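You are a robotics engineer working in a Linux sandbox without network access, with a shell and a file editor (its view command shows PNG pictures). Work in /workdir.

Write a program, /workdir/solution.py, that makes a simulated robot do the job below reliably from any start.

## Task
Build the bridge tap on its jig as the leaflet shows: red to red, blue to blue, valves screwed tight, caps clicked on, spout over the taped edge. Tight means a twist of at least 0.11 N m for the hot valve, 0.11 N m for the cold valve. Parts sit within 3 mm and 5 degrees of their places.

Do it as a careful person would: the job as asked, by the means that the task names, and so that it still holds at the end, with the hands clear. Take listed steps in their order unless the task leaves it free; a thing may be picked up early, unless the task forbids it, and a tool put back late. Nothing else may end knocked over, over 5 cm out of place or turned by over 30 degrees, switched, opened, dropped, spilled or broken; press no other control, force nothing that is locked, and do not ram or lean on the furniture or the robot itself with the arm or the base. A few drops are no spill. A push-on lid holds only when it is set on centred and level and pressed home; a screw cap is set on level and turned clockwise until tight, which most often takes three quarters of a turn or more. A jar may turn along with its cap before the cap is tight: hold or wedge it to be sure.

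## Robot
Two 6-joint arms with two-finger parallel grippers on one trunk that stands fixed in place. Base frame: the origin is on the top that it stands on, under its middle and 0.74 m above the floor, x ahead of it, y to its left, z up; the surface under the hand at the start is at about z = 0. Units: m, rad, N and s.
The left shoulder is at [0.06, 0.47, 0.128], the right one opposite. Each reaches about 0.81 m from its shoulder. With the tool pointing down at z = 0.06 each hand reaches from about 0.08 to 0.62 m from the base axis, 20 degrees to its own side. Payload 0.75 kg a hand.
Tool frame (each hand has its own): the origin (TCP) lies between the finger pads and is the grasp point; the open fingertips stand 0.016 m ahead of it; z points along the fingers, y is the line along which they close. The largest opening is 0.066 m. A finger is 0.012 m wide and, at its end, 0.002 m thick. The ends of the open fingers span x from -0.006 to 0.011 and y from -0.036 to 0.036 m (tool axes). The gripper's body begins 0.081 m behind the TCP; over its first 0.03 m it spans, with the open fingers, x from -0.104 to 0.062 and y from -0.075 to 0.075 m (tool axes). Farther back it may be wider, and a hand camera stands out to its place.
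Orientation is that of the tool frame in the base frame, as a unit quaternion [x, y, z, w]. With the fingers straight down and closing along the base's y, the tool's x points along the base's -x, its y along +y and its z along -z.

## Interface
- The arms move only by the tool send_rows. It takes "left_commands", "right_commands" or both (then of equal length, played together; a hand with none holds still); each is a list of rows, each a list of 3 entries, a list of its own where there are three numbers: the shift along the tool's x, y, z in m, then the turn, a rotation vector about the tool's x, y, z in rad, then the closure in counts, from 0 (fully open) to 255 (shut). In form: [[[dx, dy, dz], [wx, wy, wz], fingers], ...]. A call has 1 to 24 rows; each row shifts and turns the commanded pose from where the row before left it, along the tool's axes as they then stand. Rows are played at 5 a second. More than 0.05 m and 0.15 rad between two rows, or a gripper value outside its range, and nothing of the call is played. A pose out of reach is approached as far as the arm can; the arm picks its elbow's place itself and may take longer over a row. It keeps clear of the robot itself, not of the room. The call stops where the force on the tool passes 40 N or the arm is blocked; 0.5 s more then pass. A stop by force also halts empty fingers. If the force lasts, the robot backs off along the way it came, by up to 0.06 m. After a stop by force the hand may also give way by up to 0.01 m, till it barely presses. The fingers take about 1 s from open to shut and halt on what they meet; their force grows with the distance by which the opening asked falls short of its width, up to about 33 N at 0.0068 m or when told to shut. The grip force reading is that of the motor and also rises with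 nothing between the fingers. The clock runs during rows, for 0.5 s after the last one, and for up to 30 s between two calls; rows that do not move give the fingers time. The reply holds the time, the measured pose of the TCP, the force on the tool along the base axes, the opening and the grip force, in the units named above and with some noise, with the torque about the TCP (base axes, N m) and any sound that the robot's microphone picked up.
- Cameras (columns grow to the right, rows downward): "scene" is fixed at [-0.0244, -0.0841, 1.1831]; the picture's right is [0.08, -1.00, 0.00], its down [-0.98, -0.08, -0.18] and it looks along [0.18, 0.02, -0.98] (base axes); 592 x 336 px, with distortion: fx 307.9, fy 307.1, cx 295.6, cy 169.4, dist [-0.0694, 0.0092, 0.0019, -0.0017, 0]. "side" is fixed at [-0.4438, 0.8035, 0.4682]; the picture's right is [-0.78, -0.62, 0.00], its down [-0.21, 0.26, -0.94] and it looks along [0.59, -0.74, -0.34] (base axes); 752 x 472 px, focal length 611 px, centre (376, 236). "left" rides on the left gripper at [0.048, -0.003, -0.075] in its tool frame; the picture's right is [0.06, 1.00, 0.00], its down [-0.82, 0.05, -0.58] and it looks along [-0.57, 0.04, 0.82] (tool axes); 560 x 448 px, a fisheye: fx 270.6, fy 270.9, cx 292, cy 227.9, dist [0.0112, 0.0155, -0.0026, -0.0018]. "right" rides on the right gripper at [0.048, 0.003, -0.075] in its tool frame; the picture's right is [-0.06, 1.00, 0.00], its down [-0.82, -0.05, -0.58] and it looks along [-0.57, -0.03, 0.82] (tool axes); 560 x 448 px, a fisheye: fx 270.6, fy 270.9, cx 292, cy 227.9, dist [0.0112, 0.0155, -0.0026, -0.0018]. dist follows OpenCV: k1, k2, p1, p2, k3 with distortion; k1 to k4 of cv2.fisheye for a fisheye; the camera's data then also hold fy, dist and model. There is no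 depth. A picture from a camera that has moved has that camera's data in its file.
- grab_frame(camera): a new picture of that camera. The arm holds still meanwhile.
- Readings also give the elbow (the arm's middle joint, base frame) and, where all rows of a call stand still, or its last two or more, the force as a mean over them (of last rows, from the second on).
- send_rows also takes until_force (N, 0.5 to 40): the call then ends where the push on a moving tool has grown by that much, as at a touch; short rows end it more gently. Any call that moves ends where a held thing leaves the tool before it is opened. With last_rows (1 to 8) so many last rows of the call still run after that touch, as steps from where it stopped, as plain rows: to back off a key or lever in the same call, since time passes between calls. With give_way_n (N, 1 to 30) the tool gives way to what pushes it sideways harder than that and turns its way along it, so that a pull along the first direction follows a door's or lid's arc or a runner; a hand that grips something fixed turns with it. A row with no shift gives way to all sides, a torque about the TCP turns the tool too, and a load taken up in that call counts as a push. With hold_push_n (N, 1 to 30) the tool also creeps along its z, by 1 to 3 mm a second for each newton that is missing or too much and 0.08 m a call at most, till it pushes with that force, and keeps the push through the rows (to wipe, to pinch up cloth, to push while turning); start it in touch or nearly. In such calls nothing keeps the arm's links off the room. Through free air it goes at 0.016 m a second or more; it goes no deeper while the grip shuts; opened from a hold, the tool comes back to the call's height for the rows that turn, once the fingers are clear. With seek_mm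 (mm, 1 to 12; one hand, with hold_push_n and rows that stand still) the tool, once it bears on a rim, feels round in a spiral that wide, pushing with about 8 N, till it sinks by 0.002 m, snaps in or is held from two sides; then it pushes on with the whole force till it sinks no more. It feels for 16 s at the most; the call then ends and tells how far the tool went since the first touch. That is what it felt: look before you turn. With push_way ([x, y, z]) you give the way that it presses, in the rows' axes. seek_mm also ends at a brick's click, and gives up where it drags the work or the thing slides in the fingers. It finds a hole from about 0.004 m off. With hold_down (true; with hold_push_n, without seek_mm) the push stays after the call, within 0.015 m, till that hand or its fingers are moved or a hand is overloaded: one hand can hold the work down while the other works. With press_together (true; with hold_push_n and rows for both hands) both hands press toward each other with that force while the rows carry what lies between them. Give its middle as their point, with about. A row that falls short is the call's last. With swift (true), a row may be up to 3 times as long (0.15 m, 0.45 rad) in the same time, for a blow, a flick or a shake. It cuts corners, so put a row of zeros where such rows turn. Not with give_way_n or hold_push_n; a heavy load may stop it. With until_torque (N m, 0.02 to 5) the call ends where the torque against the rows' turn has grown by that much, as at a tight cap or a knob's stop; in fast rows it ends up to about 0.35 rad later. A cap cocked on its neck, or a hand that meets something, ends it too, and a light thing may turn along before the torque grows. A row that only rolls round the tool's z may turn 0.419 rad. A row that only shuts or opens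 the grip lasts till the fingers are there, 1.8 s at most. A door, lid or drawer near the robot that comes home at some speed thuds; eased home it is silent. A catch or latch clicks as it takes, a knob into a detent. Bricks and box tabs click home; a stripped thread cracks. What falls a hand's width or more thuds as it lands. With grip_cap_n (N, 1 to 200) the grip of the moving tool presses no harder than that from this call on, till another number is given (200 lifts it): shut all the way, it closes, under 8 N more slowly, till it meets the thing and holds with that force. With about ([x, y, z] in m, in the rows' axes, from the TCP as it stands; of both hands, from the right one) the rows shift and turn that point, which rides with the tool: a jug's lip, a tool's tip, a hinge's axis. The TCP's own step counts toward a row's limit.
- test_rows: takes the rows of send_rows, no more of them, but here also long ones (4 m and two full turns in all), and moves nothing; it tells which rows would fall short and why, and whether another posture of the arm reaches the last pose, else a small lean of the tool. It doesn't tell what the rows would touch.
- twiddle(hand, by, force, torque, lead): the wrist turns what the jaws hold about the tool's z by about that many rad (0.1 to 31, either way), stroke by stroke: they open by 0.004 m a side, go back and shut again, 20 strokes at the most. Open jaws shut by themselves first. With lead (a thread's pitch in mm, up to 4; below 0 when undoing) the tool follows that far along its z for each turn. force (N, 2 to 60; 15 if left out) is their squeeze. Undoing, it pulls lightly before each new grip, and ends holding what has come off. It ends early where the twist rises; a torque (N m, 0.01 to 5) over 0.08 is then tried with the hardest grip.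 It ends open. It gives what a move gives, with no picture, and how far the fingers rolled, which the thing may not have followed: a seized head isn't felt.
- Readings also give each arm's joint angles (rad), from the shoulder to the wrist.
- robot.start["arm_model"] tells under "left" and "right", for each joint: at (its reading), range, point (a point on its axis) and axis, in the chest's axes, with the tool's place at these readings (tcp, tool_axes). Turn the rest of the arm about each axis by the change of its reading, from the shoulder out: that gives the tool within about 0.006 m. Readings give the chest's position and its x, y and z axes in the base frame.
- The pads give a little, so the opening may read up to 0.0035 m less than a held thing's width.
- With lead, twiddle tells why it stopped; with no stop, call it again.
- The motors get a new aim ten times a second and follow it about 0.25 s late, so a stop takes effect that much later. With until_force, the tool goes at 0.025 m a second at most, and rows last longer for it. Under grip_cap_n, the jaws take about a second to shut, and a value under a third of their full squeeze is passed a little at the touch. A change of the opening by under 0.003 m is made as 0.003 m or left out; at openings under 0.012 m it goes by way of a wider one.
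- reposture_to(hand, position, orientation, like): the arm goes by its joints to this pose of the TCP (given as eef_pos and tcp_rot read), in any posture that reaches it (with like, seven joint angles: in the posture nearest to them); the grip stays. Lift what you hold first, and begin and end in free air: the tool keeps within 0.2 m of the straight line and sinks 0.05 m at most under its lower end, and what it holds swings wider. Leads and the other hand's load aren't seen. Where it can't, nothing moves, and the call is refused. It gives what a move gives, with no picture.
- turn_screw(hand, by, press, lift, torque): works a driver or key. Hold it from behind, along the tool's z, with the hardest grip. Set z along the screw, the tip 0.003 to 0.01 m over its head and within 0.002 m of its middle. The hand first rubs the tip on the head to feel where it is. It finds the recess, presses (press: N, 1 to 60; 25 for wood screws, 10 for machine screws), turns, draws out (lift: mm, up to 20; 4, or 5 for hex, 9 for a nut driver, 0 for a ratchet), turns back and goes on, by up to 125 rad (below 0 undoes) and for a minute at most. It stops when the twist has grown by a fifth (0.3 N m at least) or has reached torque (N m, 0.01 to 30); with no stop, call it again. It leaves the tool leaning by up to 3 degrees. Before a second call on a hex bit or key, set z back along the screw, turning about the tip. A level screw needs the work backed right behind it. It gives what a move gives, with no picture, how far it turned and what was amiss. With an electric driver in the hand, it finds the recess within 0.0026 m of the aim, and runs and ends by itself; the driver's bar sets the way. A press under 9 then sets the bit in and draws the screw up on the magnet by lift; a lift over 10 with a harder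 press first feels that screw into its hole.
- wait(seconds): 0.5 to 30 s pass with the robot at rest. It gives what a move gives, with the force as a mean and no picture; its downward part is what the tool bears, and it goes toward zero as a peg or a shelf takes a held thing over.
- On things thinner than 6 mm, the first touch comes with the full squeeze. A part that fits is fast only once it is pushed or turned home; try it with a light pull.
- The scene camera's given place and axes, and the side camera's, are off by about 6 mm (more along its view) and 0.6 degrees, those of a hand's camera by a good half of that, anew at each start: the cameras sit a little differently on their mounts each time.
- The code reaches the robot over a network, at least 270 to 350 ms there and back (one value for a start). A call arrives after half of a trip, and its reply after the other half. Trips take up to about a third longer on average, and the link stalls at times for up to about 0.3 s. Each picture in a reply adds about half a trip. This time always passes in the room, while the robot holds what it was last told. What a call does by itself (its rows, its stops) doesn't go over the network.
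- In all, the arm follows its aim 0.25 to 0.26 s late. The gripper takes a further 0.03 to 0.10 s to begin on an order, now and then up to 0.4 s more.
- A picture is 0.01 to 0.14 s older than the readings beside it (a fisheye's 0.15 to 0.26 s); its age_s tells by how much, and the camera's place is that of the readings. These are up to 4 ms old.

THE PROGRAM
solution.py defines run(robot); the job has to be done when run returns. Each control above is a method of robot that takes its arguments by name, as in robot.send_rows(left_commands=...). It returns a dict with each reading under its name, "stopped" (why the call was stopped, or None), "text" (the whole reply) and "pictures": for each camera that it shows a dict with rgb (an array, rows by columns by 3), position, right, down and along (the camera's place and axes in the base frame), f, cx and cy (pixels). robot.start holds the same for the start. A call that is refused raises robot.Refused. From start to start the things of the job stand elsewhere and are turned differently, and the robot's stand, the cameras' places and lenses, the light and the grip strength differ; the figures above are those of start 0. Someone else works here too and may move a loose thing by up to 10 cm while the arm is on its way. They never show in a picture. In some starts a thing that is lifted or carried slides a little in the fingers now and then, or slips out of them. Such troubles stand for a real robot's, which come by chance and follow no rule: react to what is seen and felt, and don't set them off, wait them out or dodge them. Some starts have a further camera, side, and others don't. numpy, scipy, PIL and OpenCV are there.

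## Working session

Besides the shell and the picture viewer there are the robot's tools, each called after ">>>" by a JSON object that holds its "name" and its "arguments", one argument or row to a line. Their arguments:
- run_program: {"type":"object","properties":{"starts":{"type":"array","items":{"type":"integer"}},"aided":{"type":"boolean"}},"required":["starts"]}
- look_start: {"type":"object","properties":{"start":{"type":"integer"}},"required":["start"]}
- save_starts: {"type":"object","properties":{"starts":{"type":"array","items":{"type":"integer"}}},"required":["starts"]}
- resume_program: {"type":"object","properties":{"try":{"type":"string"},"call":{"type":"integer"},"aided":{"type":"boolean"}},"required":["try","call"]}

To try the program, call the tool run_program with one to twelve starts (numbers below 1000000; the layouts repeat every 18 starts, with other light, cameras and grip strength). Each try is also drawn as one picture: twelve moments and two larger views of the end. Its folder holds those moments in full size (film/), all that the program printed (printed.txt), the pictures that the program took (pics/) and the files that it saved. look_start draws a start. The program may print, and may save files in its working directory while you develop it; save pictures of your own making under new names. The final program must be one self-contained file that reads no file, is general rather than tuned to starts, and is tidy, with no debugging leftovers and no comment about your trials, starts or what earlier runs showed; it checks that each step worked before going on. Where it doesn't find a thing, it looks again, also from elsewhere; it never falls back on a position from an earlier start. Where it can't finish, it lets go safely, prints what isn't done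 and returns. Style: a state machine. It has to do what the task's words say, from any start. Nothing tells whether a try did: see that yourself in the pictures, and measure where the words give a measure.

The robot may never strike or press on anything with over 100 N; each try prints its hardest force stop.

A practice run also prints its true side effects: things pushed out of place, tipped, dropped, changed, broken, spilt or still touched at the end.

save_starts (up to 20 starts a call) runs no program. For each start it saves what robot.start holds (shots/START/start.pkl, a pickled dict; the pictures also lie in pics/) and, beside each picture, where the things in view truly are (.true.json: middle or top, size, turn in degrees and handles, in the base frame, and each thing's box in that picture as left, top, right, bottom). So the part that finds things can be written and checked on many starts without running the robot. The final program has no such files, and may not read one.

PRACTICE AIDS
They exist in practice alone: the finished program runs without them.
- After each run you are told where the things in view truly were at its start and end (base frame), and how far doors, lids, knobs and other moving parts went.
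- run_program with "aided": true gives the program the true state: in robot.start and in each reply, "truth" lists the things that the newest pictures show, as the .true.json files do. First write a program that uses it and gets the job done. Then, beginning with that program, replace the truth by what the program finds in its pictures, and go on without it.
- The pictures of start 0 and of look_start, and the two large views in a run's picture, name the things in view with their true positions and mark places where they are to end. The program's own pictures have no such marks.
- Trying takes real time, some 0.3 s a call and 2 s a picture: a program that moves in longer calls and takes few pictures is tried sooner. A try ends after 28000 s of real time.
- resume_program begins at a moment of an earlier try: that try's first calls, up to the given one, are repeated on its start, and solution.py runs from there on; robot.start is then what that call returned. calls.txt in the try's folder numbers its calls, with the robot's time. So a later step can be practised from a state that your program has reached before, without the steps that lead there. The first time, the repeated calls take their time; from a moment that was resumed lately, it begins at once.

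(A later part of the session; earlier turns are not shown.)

```bash
cd /workdir && cat src/k_job.py | head -520
```

```text
# ---------------------------------------------------------------- the job, as a state machine

JIG_VIEWS = [(-0.03, 0.12, 0.26, -60, 10, 0), (0.02, 0.17, 0.25, -60, 10, -65), (-0.08, 0.06, 0.25, -60, 15, -100),
             (-0.05, 0.0, 0.2, -20, 35, 0), (0.03, 0.03, 0.2, -70, 40, -10), (0.0, 0.07, 0.2, -100, 30, 20),
             (0.02, 0.12, 0.25, -70, 0, 50), (-0.1, 0.15, 0.25, -50, -5, 0)]
HOVER = 0.025
THREAD = 6 * np.pi
STROKE = 5 * np.pi / 3
TIGHT = 0.26
WRENCH_OPENING = 0.036
ROUGH, LEVEL, FINE = (1.0, 3.0, 2.0, 3.0), (1.0, 0.8, 2.0, 3.0), (0.4, 2.0, 1.0, 1.5)
PATIENCE = 7
PROBES = [(0, 0), (0, 0), (1, 0), (-1, 0), (0, 1), (0, -1)]
PARKING = [(0.28, 0.52, 0.3), (0.2, 0.68, 0.3)]


class Job:
    """Each state is a method that does one thing, checks it and gives the next state."""

    def __init__(self, robot):
        self.robot, self.room = robot, Room()
        self.room.put("table", TABLE_PIECES)
        self.room.put("fixtures", FIXED_PIECES)
        self.hands = [Hand(robot, side, self.room) for side in ("left", "right")]
        for hand in self.hands:
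            self.room.put(hand, FOOT_PIECES, frame(hand.linkage.shoulder))
        self.steps, self.parts, self.furniture = leaflet_steps(), [], {}
        self.hand, self.step, self.scene_error = self.hands[0], self.steps[0], np.eye(4)
        self.jig = self.move = self.held = self.seat = self.aim = self.lost = None
        self.unseen, self.boards, self.probes, self.second_look, self.second_try = [], [], [], False, False

    def run(self):
        state = self.overview
        while state:
            try:
                state = state()
            except Trouble as trouble:
                state = self.recover if self.count(trouble) else self.give_up

    def count(self, trouble):
        print(f"{self.step.name}: {trouble}")
        self.step.troubles += 1
        return self.step.troubles < PATIENCE

    # ---- what is known

    @property
    def part(self):
        return self.step.part

    def place(self, part, pose):
        part.pose = pose
        self.room.put(part, part.kind.pieces, pose)

    def remember(self, part, sure):
        part.sure = sure
        self.parts.append(part)
        self.place(part, part.pose)
        return part

    def forget(self, part):
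        self.parts.remove(part)
        self.room.drop(part)

    def seated(self):
        return [step.part for step in self.steps if step.done]

    def loose(self, step):
        """The loose parts that would surely do for a step, the plainest first, and how many such steps are left."""
        wanted = (step.kind, step.colour)
        parts = [part for part in self.parts if (part.kind, part.colour) == wanted and part.sure and part not in self.seated()]
        return (sorted(parts, key=lambda part: -part.merit),
                sum((other.kind, other.colour) == wanted and not other.done for other in self.steps))

    def missing(self):
        """The kinds of which too few parts are known."""
        short = [step.kind for step, (parts, count) in zip(self.steps, map(self.loose, self.steps)) if len(parts) < count]
        return list(dict.fromkeys(short))

    def take_stock(self, sightings, level):
        """Notes each sighting unless a plainer one speaks against it; it is sure if its merit is over the level."""
        for part in sorted(sightings, key=lambda part: -part.merit):
            rivals = list(filter(part.clashes, self.parts))
            free = self.room.gaps(np.append(part.middle, 0)[None, None], ["table", *self.parts])[0] > 0
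            if free and all(rival.merit < part.merit and rival not in self.seated() for rival in rivals):
                for rival in rivals:
                    self.forget(rival)
                self.remember(part, part.merit > level or any(rival.sure and rival.kind is part.kind for rival in rivals))

    def hosts(self):
        return ["jig"] + [part for part in self.seated() if part.kind is BODY or over(part.pose, self.jig @ self.step.seat)]

    def assembly(self):
        shape = JIG
        for part in self.seated():
            shape = shape.joined(part.kind.shape, inverse(self.jig) @ part.pose)
        return shape

    # ---- moving the hands

    def park(self, hand, place=PARKING[0]):
        goal = tool_pose(np.array(place) * [1, np.sign(hand.linkage.shoulder[1]), 1], 0)
        if length(hand.pose[:3, 3] - goal[:3, 3]) > 0.03:
            hand.travel(goal, rest=0)

    def use(self, hand):
        for other in self.hands:
            if other is not hand:
                self.park(other)
        self.hand = hand
        return hand

    def look_at(self, point, distance, slant=0.0, without=()):
        """Brings a hand's camera to where it sees a point; after a trouble the choice of the place varies."""
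        chance = np.random.default_rng(self.step.troubles)
        choices = [(price + 0.4 * (hand is not self.hand) + min(self.step.troubles, 1) * chance.random(), hand, pose)
                   for each in self.hands for price, hand, pose in viewpoints(each, point, distance, slant, ["table", *without])]
        for _, hand, pose in sorted(choices, key=lambda choice: choice[0])[:6]:
            if self.use(hand).way_to(pose):
                if hand.closure:
                    hand.set_opening(FULL_OPENING)
                hand.travel(pose)
                return True
        return False

    def look_at_part(self, part, slant, without=()):
        return self.look_at(part.middle, 0.145 + 1.4 * part.kind.span, slant, [part, *without])

    # ---- states: getting to know the table

    def overview(self):
        """Finds the large things in the picture from above, with both arms out of the way."""
        for hand in self.hands:
            self.park(hand, PARKING[self.step.troubles % 2])
        view = View(self.robot.grab_frame(camera="scene")["pictures"]["scene"])
        view.pose = self.scene_error @ view.told
        for name in FURNITURE if self.jig is None else ["parts board"]:
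            shape, middle, spots, yaws, pieces = FURNITURE[name]
            pose, score = find_furniture(view, shape, middle, spots, yaws)
            if score > 0.55:
                self.furniture[name] = pose
                self.room.put(name, pieces, pose)
        if len(self.furniture) < len(FURNITURE):
            raise Trouble("the jig, the parts board or the leaflet is not to be seen")
        if SPOUT in self.missing():
            self.take_stock([find_standing_spout(view, self.furniture["parts board"], self.lost is not None)],
                            np.inf if self.lost else -np.inf)
        large = [kind for kind in (BODY, SPOUT) if kind in self.missing()]
        self.take_stock(find_parts(view, TABLE_SPOTS, large, self.lost)[:3], np.inf)
        return self.calibrate if self.jig is None else self.start_search()

    def calibrate(self):
        calibration = Calibration(self.hands, self.furniture["jig"])
        for hand in self.hands:
            self.use(hand)
            side = np.sign(hand.linkage.shoulder[1])
            for x, y, z, yaw, tilt, roll in JIG_VIEWS:
                pose = tool_pose(apply(calibration.jig, (x, side * y, z)), side * yaw * DEG, tilt * DEG, side * roll * DEG)
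                if hand.way_to(pose):
                    hand.travel(pose)
                    view = hand.look()
                    if len(calibration.mounts[hand]) < 2:
                        calibration.add_fingers(hand, view)
                    calibration.add_jig(hand, view, JIG)
        if min(map(len, calibration.sightings.values())) < 4:
            raise Trouble("the hands' cameras do not find the jig")
        self.jig = calibration.jig
        self.scene_error = self.jig @ inverse(self.furniture["jig"])
        for name, pose in self.furniture.items():
            self.furniture[name] = self.scene_error @ pose
            self.room.put(name, FURNITURE[name][-1], self.furniture[name])
        for part in self.parts:
            self.place(part, self.scene_error @ part.pose)
        return self.start_search()

    def start_search(self):
        """While parts are unknown, the hands keep as high over the table as a small part stands."""
        self.unseen = resting_spots(self.hands, [0])
        self.boards = resting_spots(self.hands, [BOARD_TOP, PARTS_BOARD_TOP]) if self.lost else []
        self.room.put("table", TABLE_PIECES, shift(z=0.025))
        return self.search

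    def hunches(self):
        """The doubtful sightings that may be of a missing part; in the end, one of another kind may be too."""
        missing = self.missing()
        parts = [part for part in self.parts if not part.sure and (part.kind in missing or missing and not len(self.unseen))]
        return sorted(parts, key=lambda part: (part.kind not in missing, -part.merit))

    def search(self):
        """Looks at one more stretch of the table, near where a part was lost first, till all the parts are known."""
        spots, lost = self.unseen, self.lost
        if any(lost or not len(spots) or part.kind is BODY for part in self.hunches()):
            return self.examine
        if not self.missing() or not len(spots) + len(self.boards):
            return self.choose
        if not len(spots):
            spots, self.boards = self.boards, []
        apart = np.linalg.norm(spots[:, None] - spots, axis=2)
        worth = np.exp(-np.linalg.norm((spots - lost.middle)[:, :2], axis=1) / 0.08) if lost else np.ones(len(spots))
        best = (np.exp(-(apart / 0.13) ** 4) @ worth).argmax()
        left = apart[best] > 0.03
        if self.look_at(spots[best] + 0.01 * UP, 0.3):
            view = self.hand.look()
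            clear = shown(view, self.room, spots, ["table"])
            kinds = self.missing() if lost else list(dict.fromkeys(SMALL_KINDS + self.missing()))
            self.take_stock(find_parts(view, spots[clear], kinds, lost), np.inf if lost else SURE)
            left &= ~clear
        self.unseen = spots[left]
        return self.search

    def examine(self):
        """Takes a close look at a doubtful sighting; what shows there replaces it."""
        part = self.hunches()[0]
        seen = self.look_at_part(part, (42 if part.kind.toppled(part.pose) else 30) * DEG)
        self.forget(part)
        if seen:
            view, sightings = self.hand.look(), []
            if part.kind in SMALL_KINDS:
                level = apply(part.pose, part.kind.balls[:, :3])[:, 2].min()
                spots = grid((-0.02, 0.02), (-0.02, 0.02), 0.02) + [*part.middle[:2], level * (level > 0.012)]
                sightings = find_parts(view, spots, SMALL_KINDS, self.lost)
            self.take_stock([each for each in (appraise(view, part, 12), *sightings) if each.merit > LIKELY], LIKELY)
        return self.search

    # ---- states: fetching a part

    def choose(self):
        self.room.put("table", TABLE_PIECES)
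        for part in [part for part in self.parts if not part.sure]:
            self.forget(part)
        left = [step for step in self.steps if not step.done]
        if not left:
            return self.finish
        self.step, lost, self.lost = left[0], self.lost, None
        parts, count = self.loose(self.step)
        self.step.part = max(parts[:count], key=lambda part: part.pose[1, 3], default=None)
        if self.part is None:
            if lost and over(lost.pose, self.jig @ self.step.seat, 0.025):
                self.step.part = self.remember(lost, True)
            raise Trouble("the part is not to be seen")
        return self.plan

    def plan(self):
        self.step.moves += 1
        if self.step.moves > 2 * PATIENCE:
            raise Trouble("the part gets no nearer to its place")
        self.move = plan_move(self.hands, self.part, self.jig @ self.step.seat, self.step.entry, self.hosts())
        return self.approach

    def approach(self):
        """Goes to stand off the part and measures it from there."""
        hand, part = self.use(self.move.hand), self.part
        hand.set_opening(self.move.opening)
        hand.travel(part.pose @ self.move.grip @ shift(z=-STAND_OFF))
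        view = hand.look()
        pose, fit = sight_resting(view, part)
        if part.kind is CAP or part.kind is HANDLE and any(step.troubles for step in self.steps if step.kind is HANDLE):
            pose, fit = right_way_up(view, Part(part.kind, pose), fit)
        if fit.score < 0.68 * part.kind.clarity:
            raise Trouble("the part is not where it was")
        if part.kind is BODY and band_contrast(view, pose) < -0.1:
            pose = pose @ about_z(np.pi)
        if part.colour and {"red": 1, "blue": -1}[part.colour] * view.tint(apply(pose, part.kind.mark)) < -0.15:
            raise Trouble("the part has the other colour")
        moved = np.linalg.norm(apply(pose, part.kind.balls[:, :3]) - apply(part.pose, part.kind.balls[:, :3]), axis=1).max()
        self.place(part, pose)
        return self.grasp if moved < 0.016 else self.plan

    def grasp(self):
        hand, part = self.hand, self.part
        goal = part.pose @ self.move.grip
        hand.glide(goal @ shift(z=-0.021), 0.01)
        hand.settle(goal @ shift(z=-0.021), PINCH, ROUGH, 2)
        hand.glide(shift(z=0.001) @ goal, 0.007)
        if length(hand.settle(goal, PINCH, LEVEL, 5)) > 0.005:
            raise Trouble("the fingers do not get round the part")
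        self.held = inverse(hand.pose) @ part.pose
        self.held[1, 3] -= apply(self.held, UP * self.move.pinch.height)[1]
        hand.set_opening(0)
        self.check_grip()
        self.room.drop(part)
        self.hold(self.held)
        self.lift(0.042)
        self.check_grip()
        self.second_try = self.step.fast = self.step.tight = False
        return self.bring if self.move.final else self.set_down

    def lift(self, rise):
        """Raises the held part by so much, or till it is clear of what takes it if it is over its seat."""
        pose, seat = self.hand.pose @ self.held, self.jig @ self.step.seat
        self.hand.back_off(max(seat[2, 3] + self.step.entry + HOVER - pose[2, 3], 0.002) if over(pose, seat) else rise, UP)

    def gripping(self):
        return self.hand.closure == 255 and -5 * MM < self.hand.opening - self.move.pinch.width < 3.5 * MM

    def carrying(self):
        return bool(self.hand.load) and self.gripping() and not self.clicked()

    def check_grip(self):
        if not self.gripping():
            raise Trouble("the part is not between the fingers")

    def hold(self, held):
        balls = self.part.kind.balls
        self.held, self.hand.load = held, [np.column_stack([apply(held, balls[:, :3]), balls[:, 3]])]

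    def look_at_held(self):
        self.check_grip()
        view, height = self.hand.look(), (self.hand.pose @ self.held - self.move.goal)[2, 3]
        screens = [(self.assembly(), inverse(view.pose) @ shift(z=-0.002) @ self.jig)]
        held, fit = sight_held(view, self.hand, self.part.kind, self.held, height, screens)
        if fit.score < 0.55 * self.part.kind.clarity:
            raise Trouble("the part has shifted in the fingers")
        self.hold(held)
        return view

    def goal_tool(self, goal):
        """The tool's pose that has the held part at a goal, turned as planned as far as the part's symmetry allows."""
        spin, period = spin_of(self.move.goal_grip @ self.held), self.part.kind.symmetry
        return goal @ about_z(np.round(spin / period) * period if period else spin) @ inverse(self.held)

    def set_down(self):
        """Sets the part down on a free spot, to take it anew from there."""
        hand, part, toppled = self.hand, self.part, self.part.kind.toppled(self.part.pose)
        hand.travel(shift(z=0.03) @ self.goal_tool(self.move.goal))
        self.look_at_held()
        goal = self.goal_tool(self.move.goal)
        hand.glide(shift(z=0.008) @ goal, 0.01)
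        hand.settle(goal, PINCH, (4.0, 0.8, 2.0, 5.0), 4)
        self.let_go()
        self.place(part, self.move.goal @ about_z(spin_of(inverse(self.move.goal) @ part.pose)))
        return self.doubt() if toppled else self.plan

    def let_go(self):
        hand = self.hand
        self.place(self.part, hand.pose @ self.held)
        hand.load = []
        hand.relax()
        hand.set_opening(self.move.goal_opening)
        hand.back_off(0.012, UP)
        hand.back_off(STAND_OFF - 0.01)

    # ---- states: putting a part on

    def bring(self):
        hand, step = self.hand, self.step
        hand.travel(shift(z=step.entry + HOVER) @ self.goal_tool(self.jig @ step.seat))
        self.probes = list(PROBES)
        return self.align

    def align(self):
        hand, step = self.hand, self.step
        view = self.look_at_held()
        screens = [(step.kind.shape, inverse(hand.mount) @ self.held)]
        self.seat = sight_assembly(view, self.assembly(), self.jig, self.jig @ step.seat, screens)[0] @ step.seat
        x, y = self.probes.pop(0)
        ahead = unit((hand.pose[:3, 0] + hand.pose[:3, 2]) * [1, 1, 0])
        self.aim = frame(MM * (x * ahead + y * np.cross(UP, ahead))) @ self.goal_tool(self.seat)
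        hand.glide(shift(z=step.entry + 0.007) @ self.aim, 0.008)
        hand.settle(shift(z=step.entry + 0.004) @ self.aim, self.held[:3, 3], FINE, 6)
        return self.enter

    def height(self):
        """How far the held part's foot is above its seat."""
        return (self.hand.pose @ self.held)[2, 3] - self.seat[2, 3]

    def entered(self):
        return self.height() < self.step.entry - 0.0035

    def enter(self):
        hand, step = self.hand, self.step
        for depth in (0.007, 0.006):
            hand.settle(shift(z=step.entry - depth) @ self.aim, self.held[:3, 3], FINE, 1)
            if self.entered():
                break
        else:
            if step.kind is not CAP:
                hand.press(8, seek_mm=3)
        if self.clicked():
            return self.release
        self.look_at_held()
        upright = angle_between((hand.pose @ self.held)[:3, 2], UP) < 5 * DEG or self.height() < step.entry - 0.009
        return self.insert if self.entered() and upright else self.withdraw

    def withdraw(self):
        self.check_grip()
        self.hand.back_off(max(self.step.entry + HOVER - self.height(), 0.002), UP)
        if not self.probes:
            raise Trouble("the part does not go on")
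        return self.align

    def insert(self):
        hand, step = self.hand, self.step
        self.aim, stride = self.goal_tool(self.seat), 0.009
        while self.height() > step.rest + 0.005:
            before = self.height()
            hand.glide(shift(z=max(before - stride, step.rest + 0.001)) @ self.aim, 0.006)
            stride = 0.016
            if self.height() > before - 0.002:
                break
        for force in (12, 21, 29) if step.kind is CAP else (5, 12):
            if self.clicked():
                break
            hand.press(force)
            if step.kind is not CAP and self.height() < step.rest + 0.002:
                break
        if force > 5:
            hand.press(1)
        if self.clicked():
            return self.release
        self.look_at_held()
        if self.height() > max(step.rest + 0.0035, min(step.entry - 0.012, 0.012)):
            return self.withdraw
        if step.kind in (HANDLE, SPOUT):
            hand.settle(shift(z=self.height()) @ self.goal_tool(self.seat), self.held[:3, 3], (1.0, 2.0, 2.0, 0.7), 2)
        return self.release

    def release(self):
        self.let_go()
        return self.revisit if self.step.kind is SPOUT else self.check

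    def clicked(self):
        """Whether the cap of this step has been heard to snap home."""
        return self.step.kind is CAP and any("snap" in sound or "click" in sound for hand in self.hands for sound in hand.sounds)

    def click(self):
        """Presses a cap home with the shut fingers."""
        seat = self.jig @ self.step.seat
        hand, goal, way_out = plan_descent(self.hands, apply(seat, UP * (CAP.height + 0.006)), 0, FINGERTIP, (0, 7, 14))
        self.use(hand).set_opening(0)
        hand.travel(way_out @ goal)
        goal = frame(self.drift(seat)) @ goal
        hand.glide(shift(z=0.004) @ goal, 0.012)
        hand.settle(goal, FINGERTIP, LEVEL, 3)
        for force in (6, 20, 30, 30):
            if not self.clicked():
                hand.press(force)
        hand.glide(shift(z=0.006) @ goal, 0.012, rest=0)
        hand.glide(way_out @ goal, 0.012)
        hand.set_opening(WRENCH_OPENING)
        if not self.clicked():
            raise Trouble("the cap does not click")
        return self.check

    def drift(self, seat):
        """How far a seat lies, as seen from here, from where it is taken to be."""
        view = self.hand.look()
        screens = [(self.part.kind.shape, inverse(view.pose) @ self.part.pose)]
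        jig = sight_assembly(view, self.assembly(), self.jig, seat, screens)[0]
        return (jig @ inverse(self.jig) @ seat - seat)[:3, 3]

    def screw(self):
        seat = self.jig @ self.step.seat
        place = apply(seat, (0, 0, 0.035))
        hand, goal, way_out = plan_descent(self.hands, place, WRENCH_OPENING)
        self.use(hand).set_opening(WRENCH_OPENING)
        hand.travel(way_out @ goal)
        goal = frame(self.drift(seat)) @ goal
        hand.glide(shift(z=0.006) @ goal, 0.012)

        def rolled():
            return spin_of(inverse(goal) @ hand.pose)

        turned, start = 0.0, -STROKE / 2
        for _ in range(9):
            hand.roll(start - rolled(), 0.41)
            hand.settle(goal @ about_z(rolled()), (0, 0, 0.012), (0.7, 0.8, 1.0, 20), 4)
            hand.set_opening(0)
            if not 0.016 < hand.opening < 0.024:
                raise Trouble("the fingers do not find the valve's flats")
            on_flats, before = hand.opening < 0.0195, rolled()
            quick = float(np.clip(THREAD - 2.5 - turned, 0, STROKE / 2 - before))
            stop = hand.roll(quick, 0.41, until_torque=0.08) or hand.roll(STROKE / 2 - before - quick, 0.08, until_torque=0.08)
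            turned += rolled() - before
            tight = bool(stop) and on_flats and self.tighten()
            flats = rolled()
            hand.set_opening(WRENCH_OPENING)
            if tight:
                break
            start = -STROKE / 2 + (flats + (not on_flats) * np.pi / 6 + STROKE / 2 + 0.15) % (np.pi / 3) - 0.15
        else:
            raise Trouble("the valve does not come tight")
        self.step.tight = True
        self.place(self.part, seat @ about_z(heading(hand.pose) + np.pi / 2 - heading(seat)))
        hand.roll(-rolled(), 0.41)
        hand.glide(shift(z=0.006) @ goal, 0.012, rest=0)
        hand.glide(way_out @ goal, 0.012)
        return self.check

    def tighten(self):
        """Turns on by small steps; tells whether the twist has risen to well over what counts as tight."""
        hand, twists = self.hand, [0.0]
        for count in range(12):
            hand.roll(0.035, 0.035)
            twists.append(hand.read("wrist_torque")[2])
            if min(twists[-2:]) > TIGHT - 0.04 and max(twists) > TIGHT + 0.02 or twists[-1] > TIGHT + 0.08:
                return True
            if count > 3 and max(twists[-2:]) < 0.1:
                break
        return False

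    def check(self):
        """Measures how the part sits on its seat; a cap's click tells that it is home."""
        step, kind, seat = self.step, self.step.kind, self.jig @ self.step.seat
        if self.clicked():
            self.place(self.part, seat)
            return self.tick_off
        view, assembly = self.hand.look(), self.assembly()
        seat = seat if kind.symmetry else seat @ about_z(heading(self.part.pose) - heading(seat))
        jig, fit = sight_assembly(view, assembly, self.jig, seat, [(kind.shape, inverse(view.pose) @ seat)])
        there = jig @ inverse(self.jig) @ seat
        pose, fit = sight_seated(view, kind, there, np.arange(0, step.entry + 0.004, 0.007), [(assembly, fit.pose)])
        offset = twist_of(inverse(there) @ pose)
        found, rise, spin = fit.score > 0.6 * kind.clarity, offset[2], wrap(offset[5], kind.symmetry or 2 * np.pi)
        if found:
            self.place(self.part, seat @ shift(z=max(rise, 0) * (rise > 2 * MM)) @ about_z(spin))
            step.fast |= kind in (VALVE, CAP) and rise < step.rest + 0.004
            if step.fast and not step.tight:
```

```bash
cd /workdir && sed -n 520,640p src/k_job.py; cat src/j_find.py
```

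```text
            if step.fast and not step.tight:
                return self.screw if kind is VALVE else self.click
            square = abs(spin) < 3.2 * DEG or kind not in (SPOUT, HANDLE) or kind is HANDLE and step.troubles > PATIENCE - 3
            if rise < 2 * MM and (step.tight or length(offset[3:5]) < 4.5 * DEG and square):
                return self.tick_off
        self.second_look = not self.second_look
        if self.second_look:
            return self.revisit
        if not found:
            return self.lose()
        step.tight = False
        return self.give_up if not self.count("the part does not sit right") else self.screw if step.fast else self.plan

    def tick_off(self):
        self.step.done, self.second_look = True, False
        for hand in self.hands:
            hand.sounds = []
        return self.choose

    def revisit(self):
        """Gets another view of the seat, with the whole part in it."""
        if not self.look_at_part(Part(self.step.kind, self.jig @ self.step.seat), 40 * DEG, [self.part, *self.hosts()]):
            raise Trouble("no camera gets a view of the seat")
        return self.check

    # ---- states: after a trouble, and at the end

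    def doubt(self):
        """Has the part looked at closely, since it may have rolled or tipped."""
        self.lost, self.step.part = self.part, None
        self.lost.sure = False
        return self.start_search()

    def lose(self):
        """Gives the part's place up and has it searched for."""
        if self.part:
            self.forget(self.part)
        self.lost = self.part or Part(self.step.kind, self.jig, self.step.colour)
        self.step.part = None
        return self.overview if self.step.kind in (BODY, SPOUT) else self.start_search()

    def recover(self):
        """Tries once more with a part that is still held; else frees the hand and finds out where the part is."""
        if self.jig is None:
            return self.overview
        if self.carrying():
            self.lift(0.02)
            self.second_try = not self.second_try
            return self.put_back if not self.second_try else self.bring if self.move.final else self.set_down
        self.free_hand()
        return self.revisit if self.part and over(self.part.pose, self.jig @ self.step.seat, 0.025) else self.lose()

    def free_hand(self):
        hand = self.hand
        if hand.load:
            self.place(self.part, hand.pose @ self.held)
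            hand.load = []
        if hand.closure == 255:
            hand.set_opening(max(self.move.opening, min(hand.opening + 0.012, FULL_OPENING)))
        hand.back_off(STAND_OFF)

    def put_back(self):
        """Sets the held part down by touch, where it was taken from or else on a free spot."""
        hand, part = self.hand, self.part
        homes = [] if over(part.pose, self.jig @ self.step.seat) else [part.pose]
        spins = np.arange(0, 2 * np.pi - 0.01, part.kind.symmetry or np.pi / 4)
        for spot in homes + free_spots(self.room, part)[:60]:
            for goal in (spot @ about_z(spin) @ inverse(self.held) for spin in spins):
                joints = hand.joints_for(np.array([shift(z=0.012) @ goal, shift(z=0.045) @ goal]))
                if joint_margin(joints).min() > 0 and hand.gaps(joints, self.move.opening).min() > 0 \
                        and hand.way_to(shift(z=0.045) @ goal):
                    hand.travel(shift(z=0.045) @ goal)
                    hand.glide(shift(z=0.018) @ goal, 0.008)
                    for force in (4, 4):
                        hand.press(force)
                    self.free_hand()
                    self.place(part, spot)
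                    return self.doubt()
        raise Trouble("there is no place to set the part down")

    def give_up(self):
        print("Not done: " + ", ".join(step.name for step in self.steps if not step.done))
        try:
            if self.carrying():
                self.lift(0.02)
                self.put_back()
            else:
                self.free_hand()
        except Trouble as trouble:
            print(trouble)
        return self.finish

    def finish(self):
        for hand in self.hands:
            try:
                self.park(hand)
            except Trouble as trouble:
                print(trouble)


def run(robot):
    Job(robot).run()


# ---------------------------------------------------------------- finding things whose place is not known

DOUBTFUL, LIKELY, SURE = 0.5, 0.62, 0.8
BRASS_TINT = 0.1
TABLE_SPOTS = grid((-0.06, 0.66), (-0.56, 0.56), 0.02)


def scan(view, shape, poses, middle, reach, screens=()):
    """Slides a shape over its level from each pose (base frame), by up to the reach; gives scores with poses, best first."""
    back, eye, hits = inverse(view.pose), view.pose[:3, 3], []
    for pose in poses:
        old = apply(pose, middle) - eye
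        for score, swung in slide_shape(view, shape, back @ pose, reach * view.focal[0] / length(old), 1, screens):
            new = apply(view.pose @ swung, middle) - eye
            hits.append((score, frame(new * old[2] / new[2] - old) @ pose))
    return sorted(hits, key=lambda hit: -hit[0])


def find_furniture(view, shape, middle, spots, yaws):
    """The pose of a large thing that stands on the table, and how well it fits."""
    poses = [frame(spot) @ about_z(yaw * DEG) for spot in spots for yaw in yaws]
    near = [pose @ about_z(yaw * DEG) for _, pose in scan(view, shape, poses, middle, 0.09)[:8] for yaw in (-4, -2, 0, 2, 4)]
    fits = [fit_shape(view, shape, inverse(view.pose) @ pose, spread([20, 20, 10], [0.7, 0.7, 4]))
            for _, pose in scan(view, shape, near, middle, 0.025)[:6]]
    fit = max(fits, key=lambda fit: fit.score * min(fit.count / 100, 1))
    pose = view.pose @ fit.pose
    return shift(*pose[:2, 3]) @ about_z(heading(pose)), fit.score


FURNITURE = {
    "jig": (JIG, 0.03 * UP, grid((0.15, 0.45), (-0.3, 0.3), 0.15), range(-16, 17, 8), JIG_PIECES),
    "parts board": (PARTS_BOARD.joined(SPOUT.shape, SPOUT_ON_BOARD), 0.03 * UP, grid((0.2, 0.5), (-0.45, 0.45), 0.15),
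                    range(0, 360, 9), PARTS_BOARD_PIECES),
    "leaflet": (LEAFLET, apply(LEAFLET_LEAN, 0.15 * UP), grid((0.4, 0.55), (-0.3, 0.3), 0.15), range(-12, 13, 6), LEAFLET_PIECES)}
BOARDS = ("jig", "parts board")
CLEAR_WAY = turn((0, -8 * DEG, 0)) @ UP
VIEW_TURNS = np.array([tool_pose((0, 0, 0), yaw * DEG, tilt * DEG) for yaw in range(0, 360, 20) for tilt in range(-30, 51, 10)])


def in_the_open(room, points, eyes, without):
    """Whether nothing of the room stands between each point and the eye."""
    shares = np.linspace(0.15, 1, 26)[:, None] ** 2
    line = points[..., None, :] + shares * (eyes - points)[..., None, :]
    return room.gaps(np.dstack([line, np.zeros(line.shape[:2])]), without, 0.01) > 0


def viewpoints(hand, point, distance, slant, without):
    """Tool poses from which the camera sees a point past the fingers, at about that slant from above, with their prices."""
    poses = np.vstack([VIEW_TURNS] * 3)
    ways = poses[:, :3, :3] @ CLEAR_WAY
    scales = np.repeat([1.0, 0.82, 1.2], len(VIEW_TURNS))
    eyes = point - distance * scales[:, None] * ways
    poses[:, :3, 3] = eyes - poses[:, :3, :3] @ hand.mount[:3, 3]
    joints = hand.joints_for(poses)
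    good = np.nonzero(joint_margin(joints) > 0.06)[0]
    gaps = hand.gaps(joints[good], FULL_OPENING)
    prices = (4 * np.square(np.arccos(-ways[good, 2]) - slant) + 0.5 * (scales[good] != 1) + 3 * np.exp(-gaps / 0.012)
              + 0.8 * np.linalg.norm((joints[good] - hand.joints) * JOINT_SWEEP, axis=1)
              + 3 * ~in_the_open(hand.room, point, eyes[good], without))
    return [(price, hand, poses[i]) for price, i, gap in zip(prices, good, gaps) if gap > 0.012]


def shown(view, room, spots, without):
    """Which spots a picture shows well enough to find a part there."""
    eye = view.pose[:3, 3]
    ways = spots - eye
    clear = (np.linalg.norm(ways, axis=1) < 0.43) & (unit(ways)[:, 2] < -0.6)
    for offset in grid((-0.02, 0.02), (-0.02, 0.02), 0.04):
        clear &= view.shows(spots + offset)
    clear[clear] = in_the_open(room, spots[clear] + 0.01 * UP, eye, without)
    return clear


def ignore_known(view, room, furniture):
    """Leaves a picture only those sharp pixels that nothing known accounts for; of a board's slab only the edges count."""
    solids = []
    for owner, pieces in room.things.items():
        for back, half, is_round in pieces[owner in ("table", *BOARDS):]:
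            x, y, z = half / MM + 4
            solids.append(tube(x, -z, z, inverse(back), pitch=50) if is_round
                          else prism(rectangle(0, 0, 2 * x, 2 * y), -z, z, inverse(back), weights=(0, 0, 0)))
    rows, columns = np.nonzero(view.sharp)
    rays = view.ray(np.column_stack([columns, rows]))
    view.sharp[rows, columns] = ~Shape(solids).hides(apply(view.pose, rays), view.pose[:3, 3])
    for name in BOARDS:
        contour = Contour(view, FURNITURE[name][0], inverse(view.pose) @ furniture[name])
        for pixel, point in zip(np.rint(contour.pixels).astype(int).tolist(), apply(furniture[name], contour.points)):
            cv2.circle(view.sharp, pixel, int(0.005 / view.pixel_size(point)) + 1, 0, -1)


def busy_spots(view, spots, height):
    """Those spots over which the picture has the most edges at that height, no two of them close together."""
    pixels = view.pixels_of(spots + height * UP)
    levels = view.sample(cv2.blur(view.sharp, (21, 21)), pixels[None])[0] * view.sees(pixels)
    chosen = []
    for i in np.argsort(-levels)[:np.count_nonzero(levels > 0.15)]:
        if all(length(pixels[i] - pixels[k]) > 26 for k in chosen):
            chosen.append(i)
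    return spots[chosen]


def sharp_shares(view, shape, pose):
    """The shares of sharp pixels within a shape's outline and in a band round it, where a larger thing would have many."""
    outside = np.ones(view.sharp.shape, np.uint8)
    cv2.fillConvexPoly(outside, cv2.convexHull(np.rint(Contour(view, shape, pose).pixels).astype(np.int32)), 0)
    distance = cv2.distanceTransform(outside, cv2.DIST_L2, 3)
    return float(view.sharp[distance < 1].mean()), float(view.sharp[(distance > 3) & (distance < 8)].mean())


def all_round(view, kind, pose):
    """How well the edges agree on all sides of a part, with the weakest third counted anew; a corner of a board fails this."""
    contour = Contour(view, kind.shape, pose, view.screens)
    offsets, level = contour.nearest_edges(view, 1.5)
    x, y = (contour.pixels - view.project(apply(pose, kind.middle))).T
    sectors = (np.arctan2(y, x) // (30 * DEG)).astype(int) % 12
    sums = np.bincount(sectors, level * np.exp(-0.5 * np.square(offsets / 0.7)), 12)
    means = np.sort(sums / np.maximum(np.bincount(sectors, minlength=12), 1))
    return means.mean() + means[:4].mean()


def band_contrast(view, pose):
    """Above 0 where the body has its red and its blue band at the ends where this pose has them."""
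    return view.tint(apply(pose, BODY.mark)) - view.tint(apply(pose @ about_z(np.pi), BODY.mark))


def appraise(view, part, stray):
    """A part fitted anew, with its colour, and with a merit of about 1 where it is plain to see."""
    kind = part.kind
    pose, fit = sight_resting(view, part, stray)
    if kind is CAP and kind.toppled(pose):
        pose, fit = right_way_up(view, Part(kind, pose), fit)
    if fit.count < 20:
        return Part(kind, pose, None, 0.0)
    within, clutter = sharp_shares(view, kind.shape, fit.pose)
    merit, colour = fit.score / kind.clarity * min(within / 0.2, 1) - 0.7 * clutter, None
    if kind.toppled(pose) and not upside_down(pose):
        merit = merit - 0.1 if kind.symmetry else min(merit, all_round(view, kind, fit.pose))
    if kind is BODY:
        contrast = band_contrast(view, pose)
        merit, pose = merit + 2 * min(abs(contrast), 0.15) - 0.2, pose @ about_z(np.pi * (contrast < 0))
    elif kind.mark is not None:
        tint = view.tint(apply(pose, kind.mark)) - BRASS_TINT * (kind is VALVE)
        merit, colour = merit * min(abs(tint) / 0.12, 1), "red" if tint > 0 else "blue"
    return Part(kind, pose, colour, merit)


def find_parts(view, spots, kinds, lost):
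    """The parts that a picture seems to show on these spots, the surest first; the one that was lost may have toppled."""
    found = []
    for kind, stance in ((kind, stance) for kind in kinds for stance in kind.stances
                         if lost and kind is lost.kind or not kind.toppled(stance)):
        hits = []
        for spot in busy_spots(view, spots, apply(stance, kind.middle)[2]) if len(spots) else ():
            size = view.pixel_size(spot)
            poses = [frame(spot) @ about_z(yaw) @ stance for yaw in kind.headings(stance, max(3 * size, 0.003))]
            hits += scan(view, kind.shape, poses, kind.middle, 24 * size, view.screens)[:2]
        for score, pose in sorted(hits, key=lambda hit: -hit[0])[:10]:
            part = Part(kind, pose)
            if score > 0.6 * kind.clarity and np.linalg.norm((spots - part.middle)[:, :2], axis=1).min() < 0.022:
                found.append(appraise(view, part, 2 * view.pixel_size(part.middle) / MM))
    best = []
    for part in sorted(found, key=lambda part: -part.merit):
        if part.merit > DOUBTFUL and not any(map(part.clashes, best)):
            best.append(part)
    return best


def find_standing_spout(view, board, any_way):
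    """The spout on the peg of its board, turned as it is handed out or else any way that fits."""
    peg = frame((board @ SPOUT_ON_BOARD)[:3, 3])
    poses = [peg @ about_z(yaw * DEG) @ inverse(peg) @ board @ SPOUT_ON_BOARD for yaw in range(0, 360, 10)]
    return max((appraise(view, Part(SPOUT, pose), 3) for pose in poses), key=lambda part: part.merit) if any_way \
        else Part(SPOUT, poses[0])


def resting_spots(hands, levels):
    """Spots that a hand can reach on those levels of the table and the boards."""
    spots = np.vstack([TABLE_SPOTS + level * UP for level in levels])
    reach = np.min([np.linalg.norm((spots - hand.linkage.shoulder)[:, :2], axis=1) for hand in hands], axis=0)
    room = hands[0].room
    loose = ["table", *(owner for owner in room.things if isinstance(owner, Part))]
    below, low, high = (room.gaps(np.column_stack([spots + height * UP, np.zeros(len(spots))])[:, None], loose)
                        for height in (-0.002, 0.01, 0.05))
    return spots[(reach < 0.68) & (np.minimum(low, high) > 0.004) & ((below < 0) | (spots[:, 2] == 0))]
```

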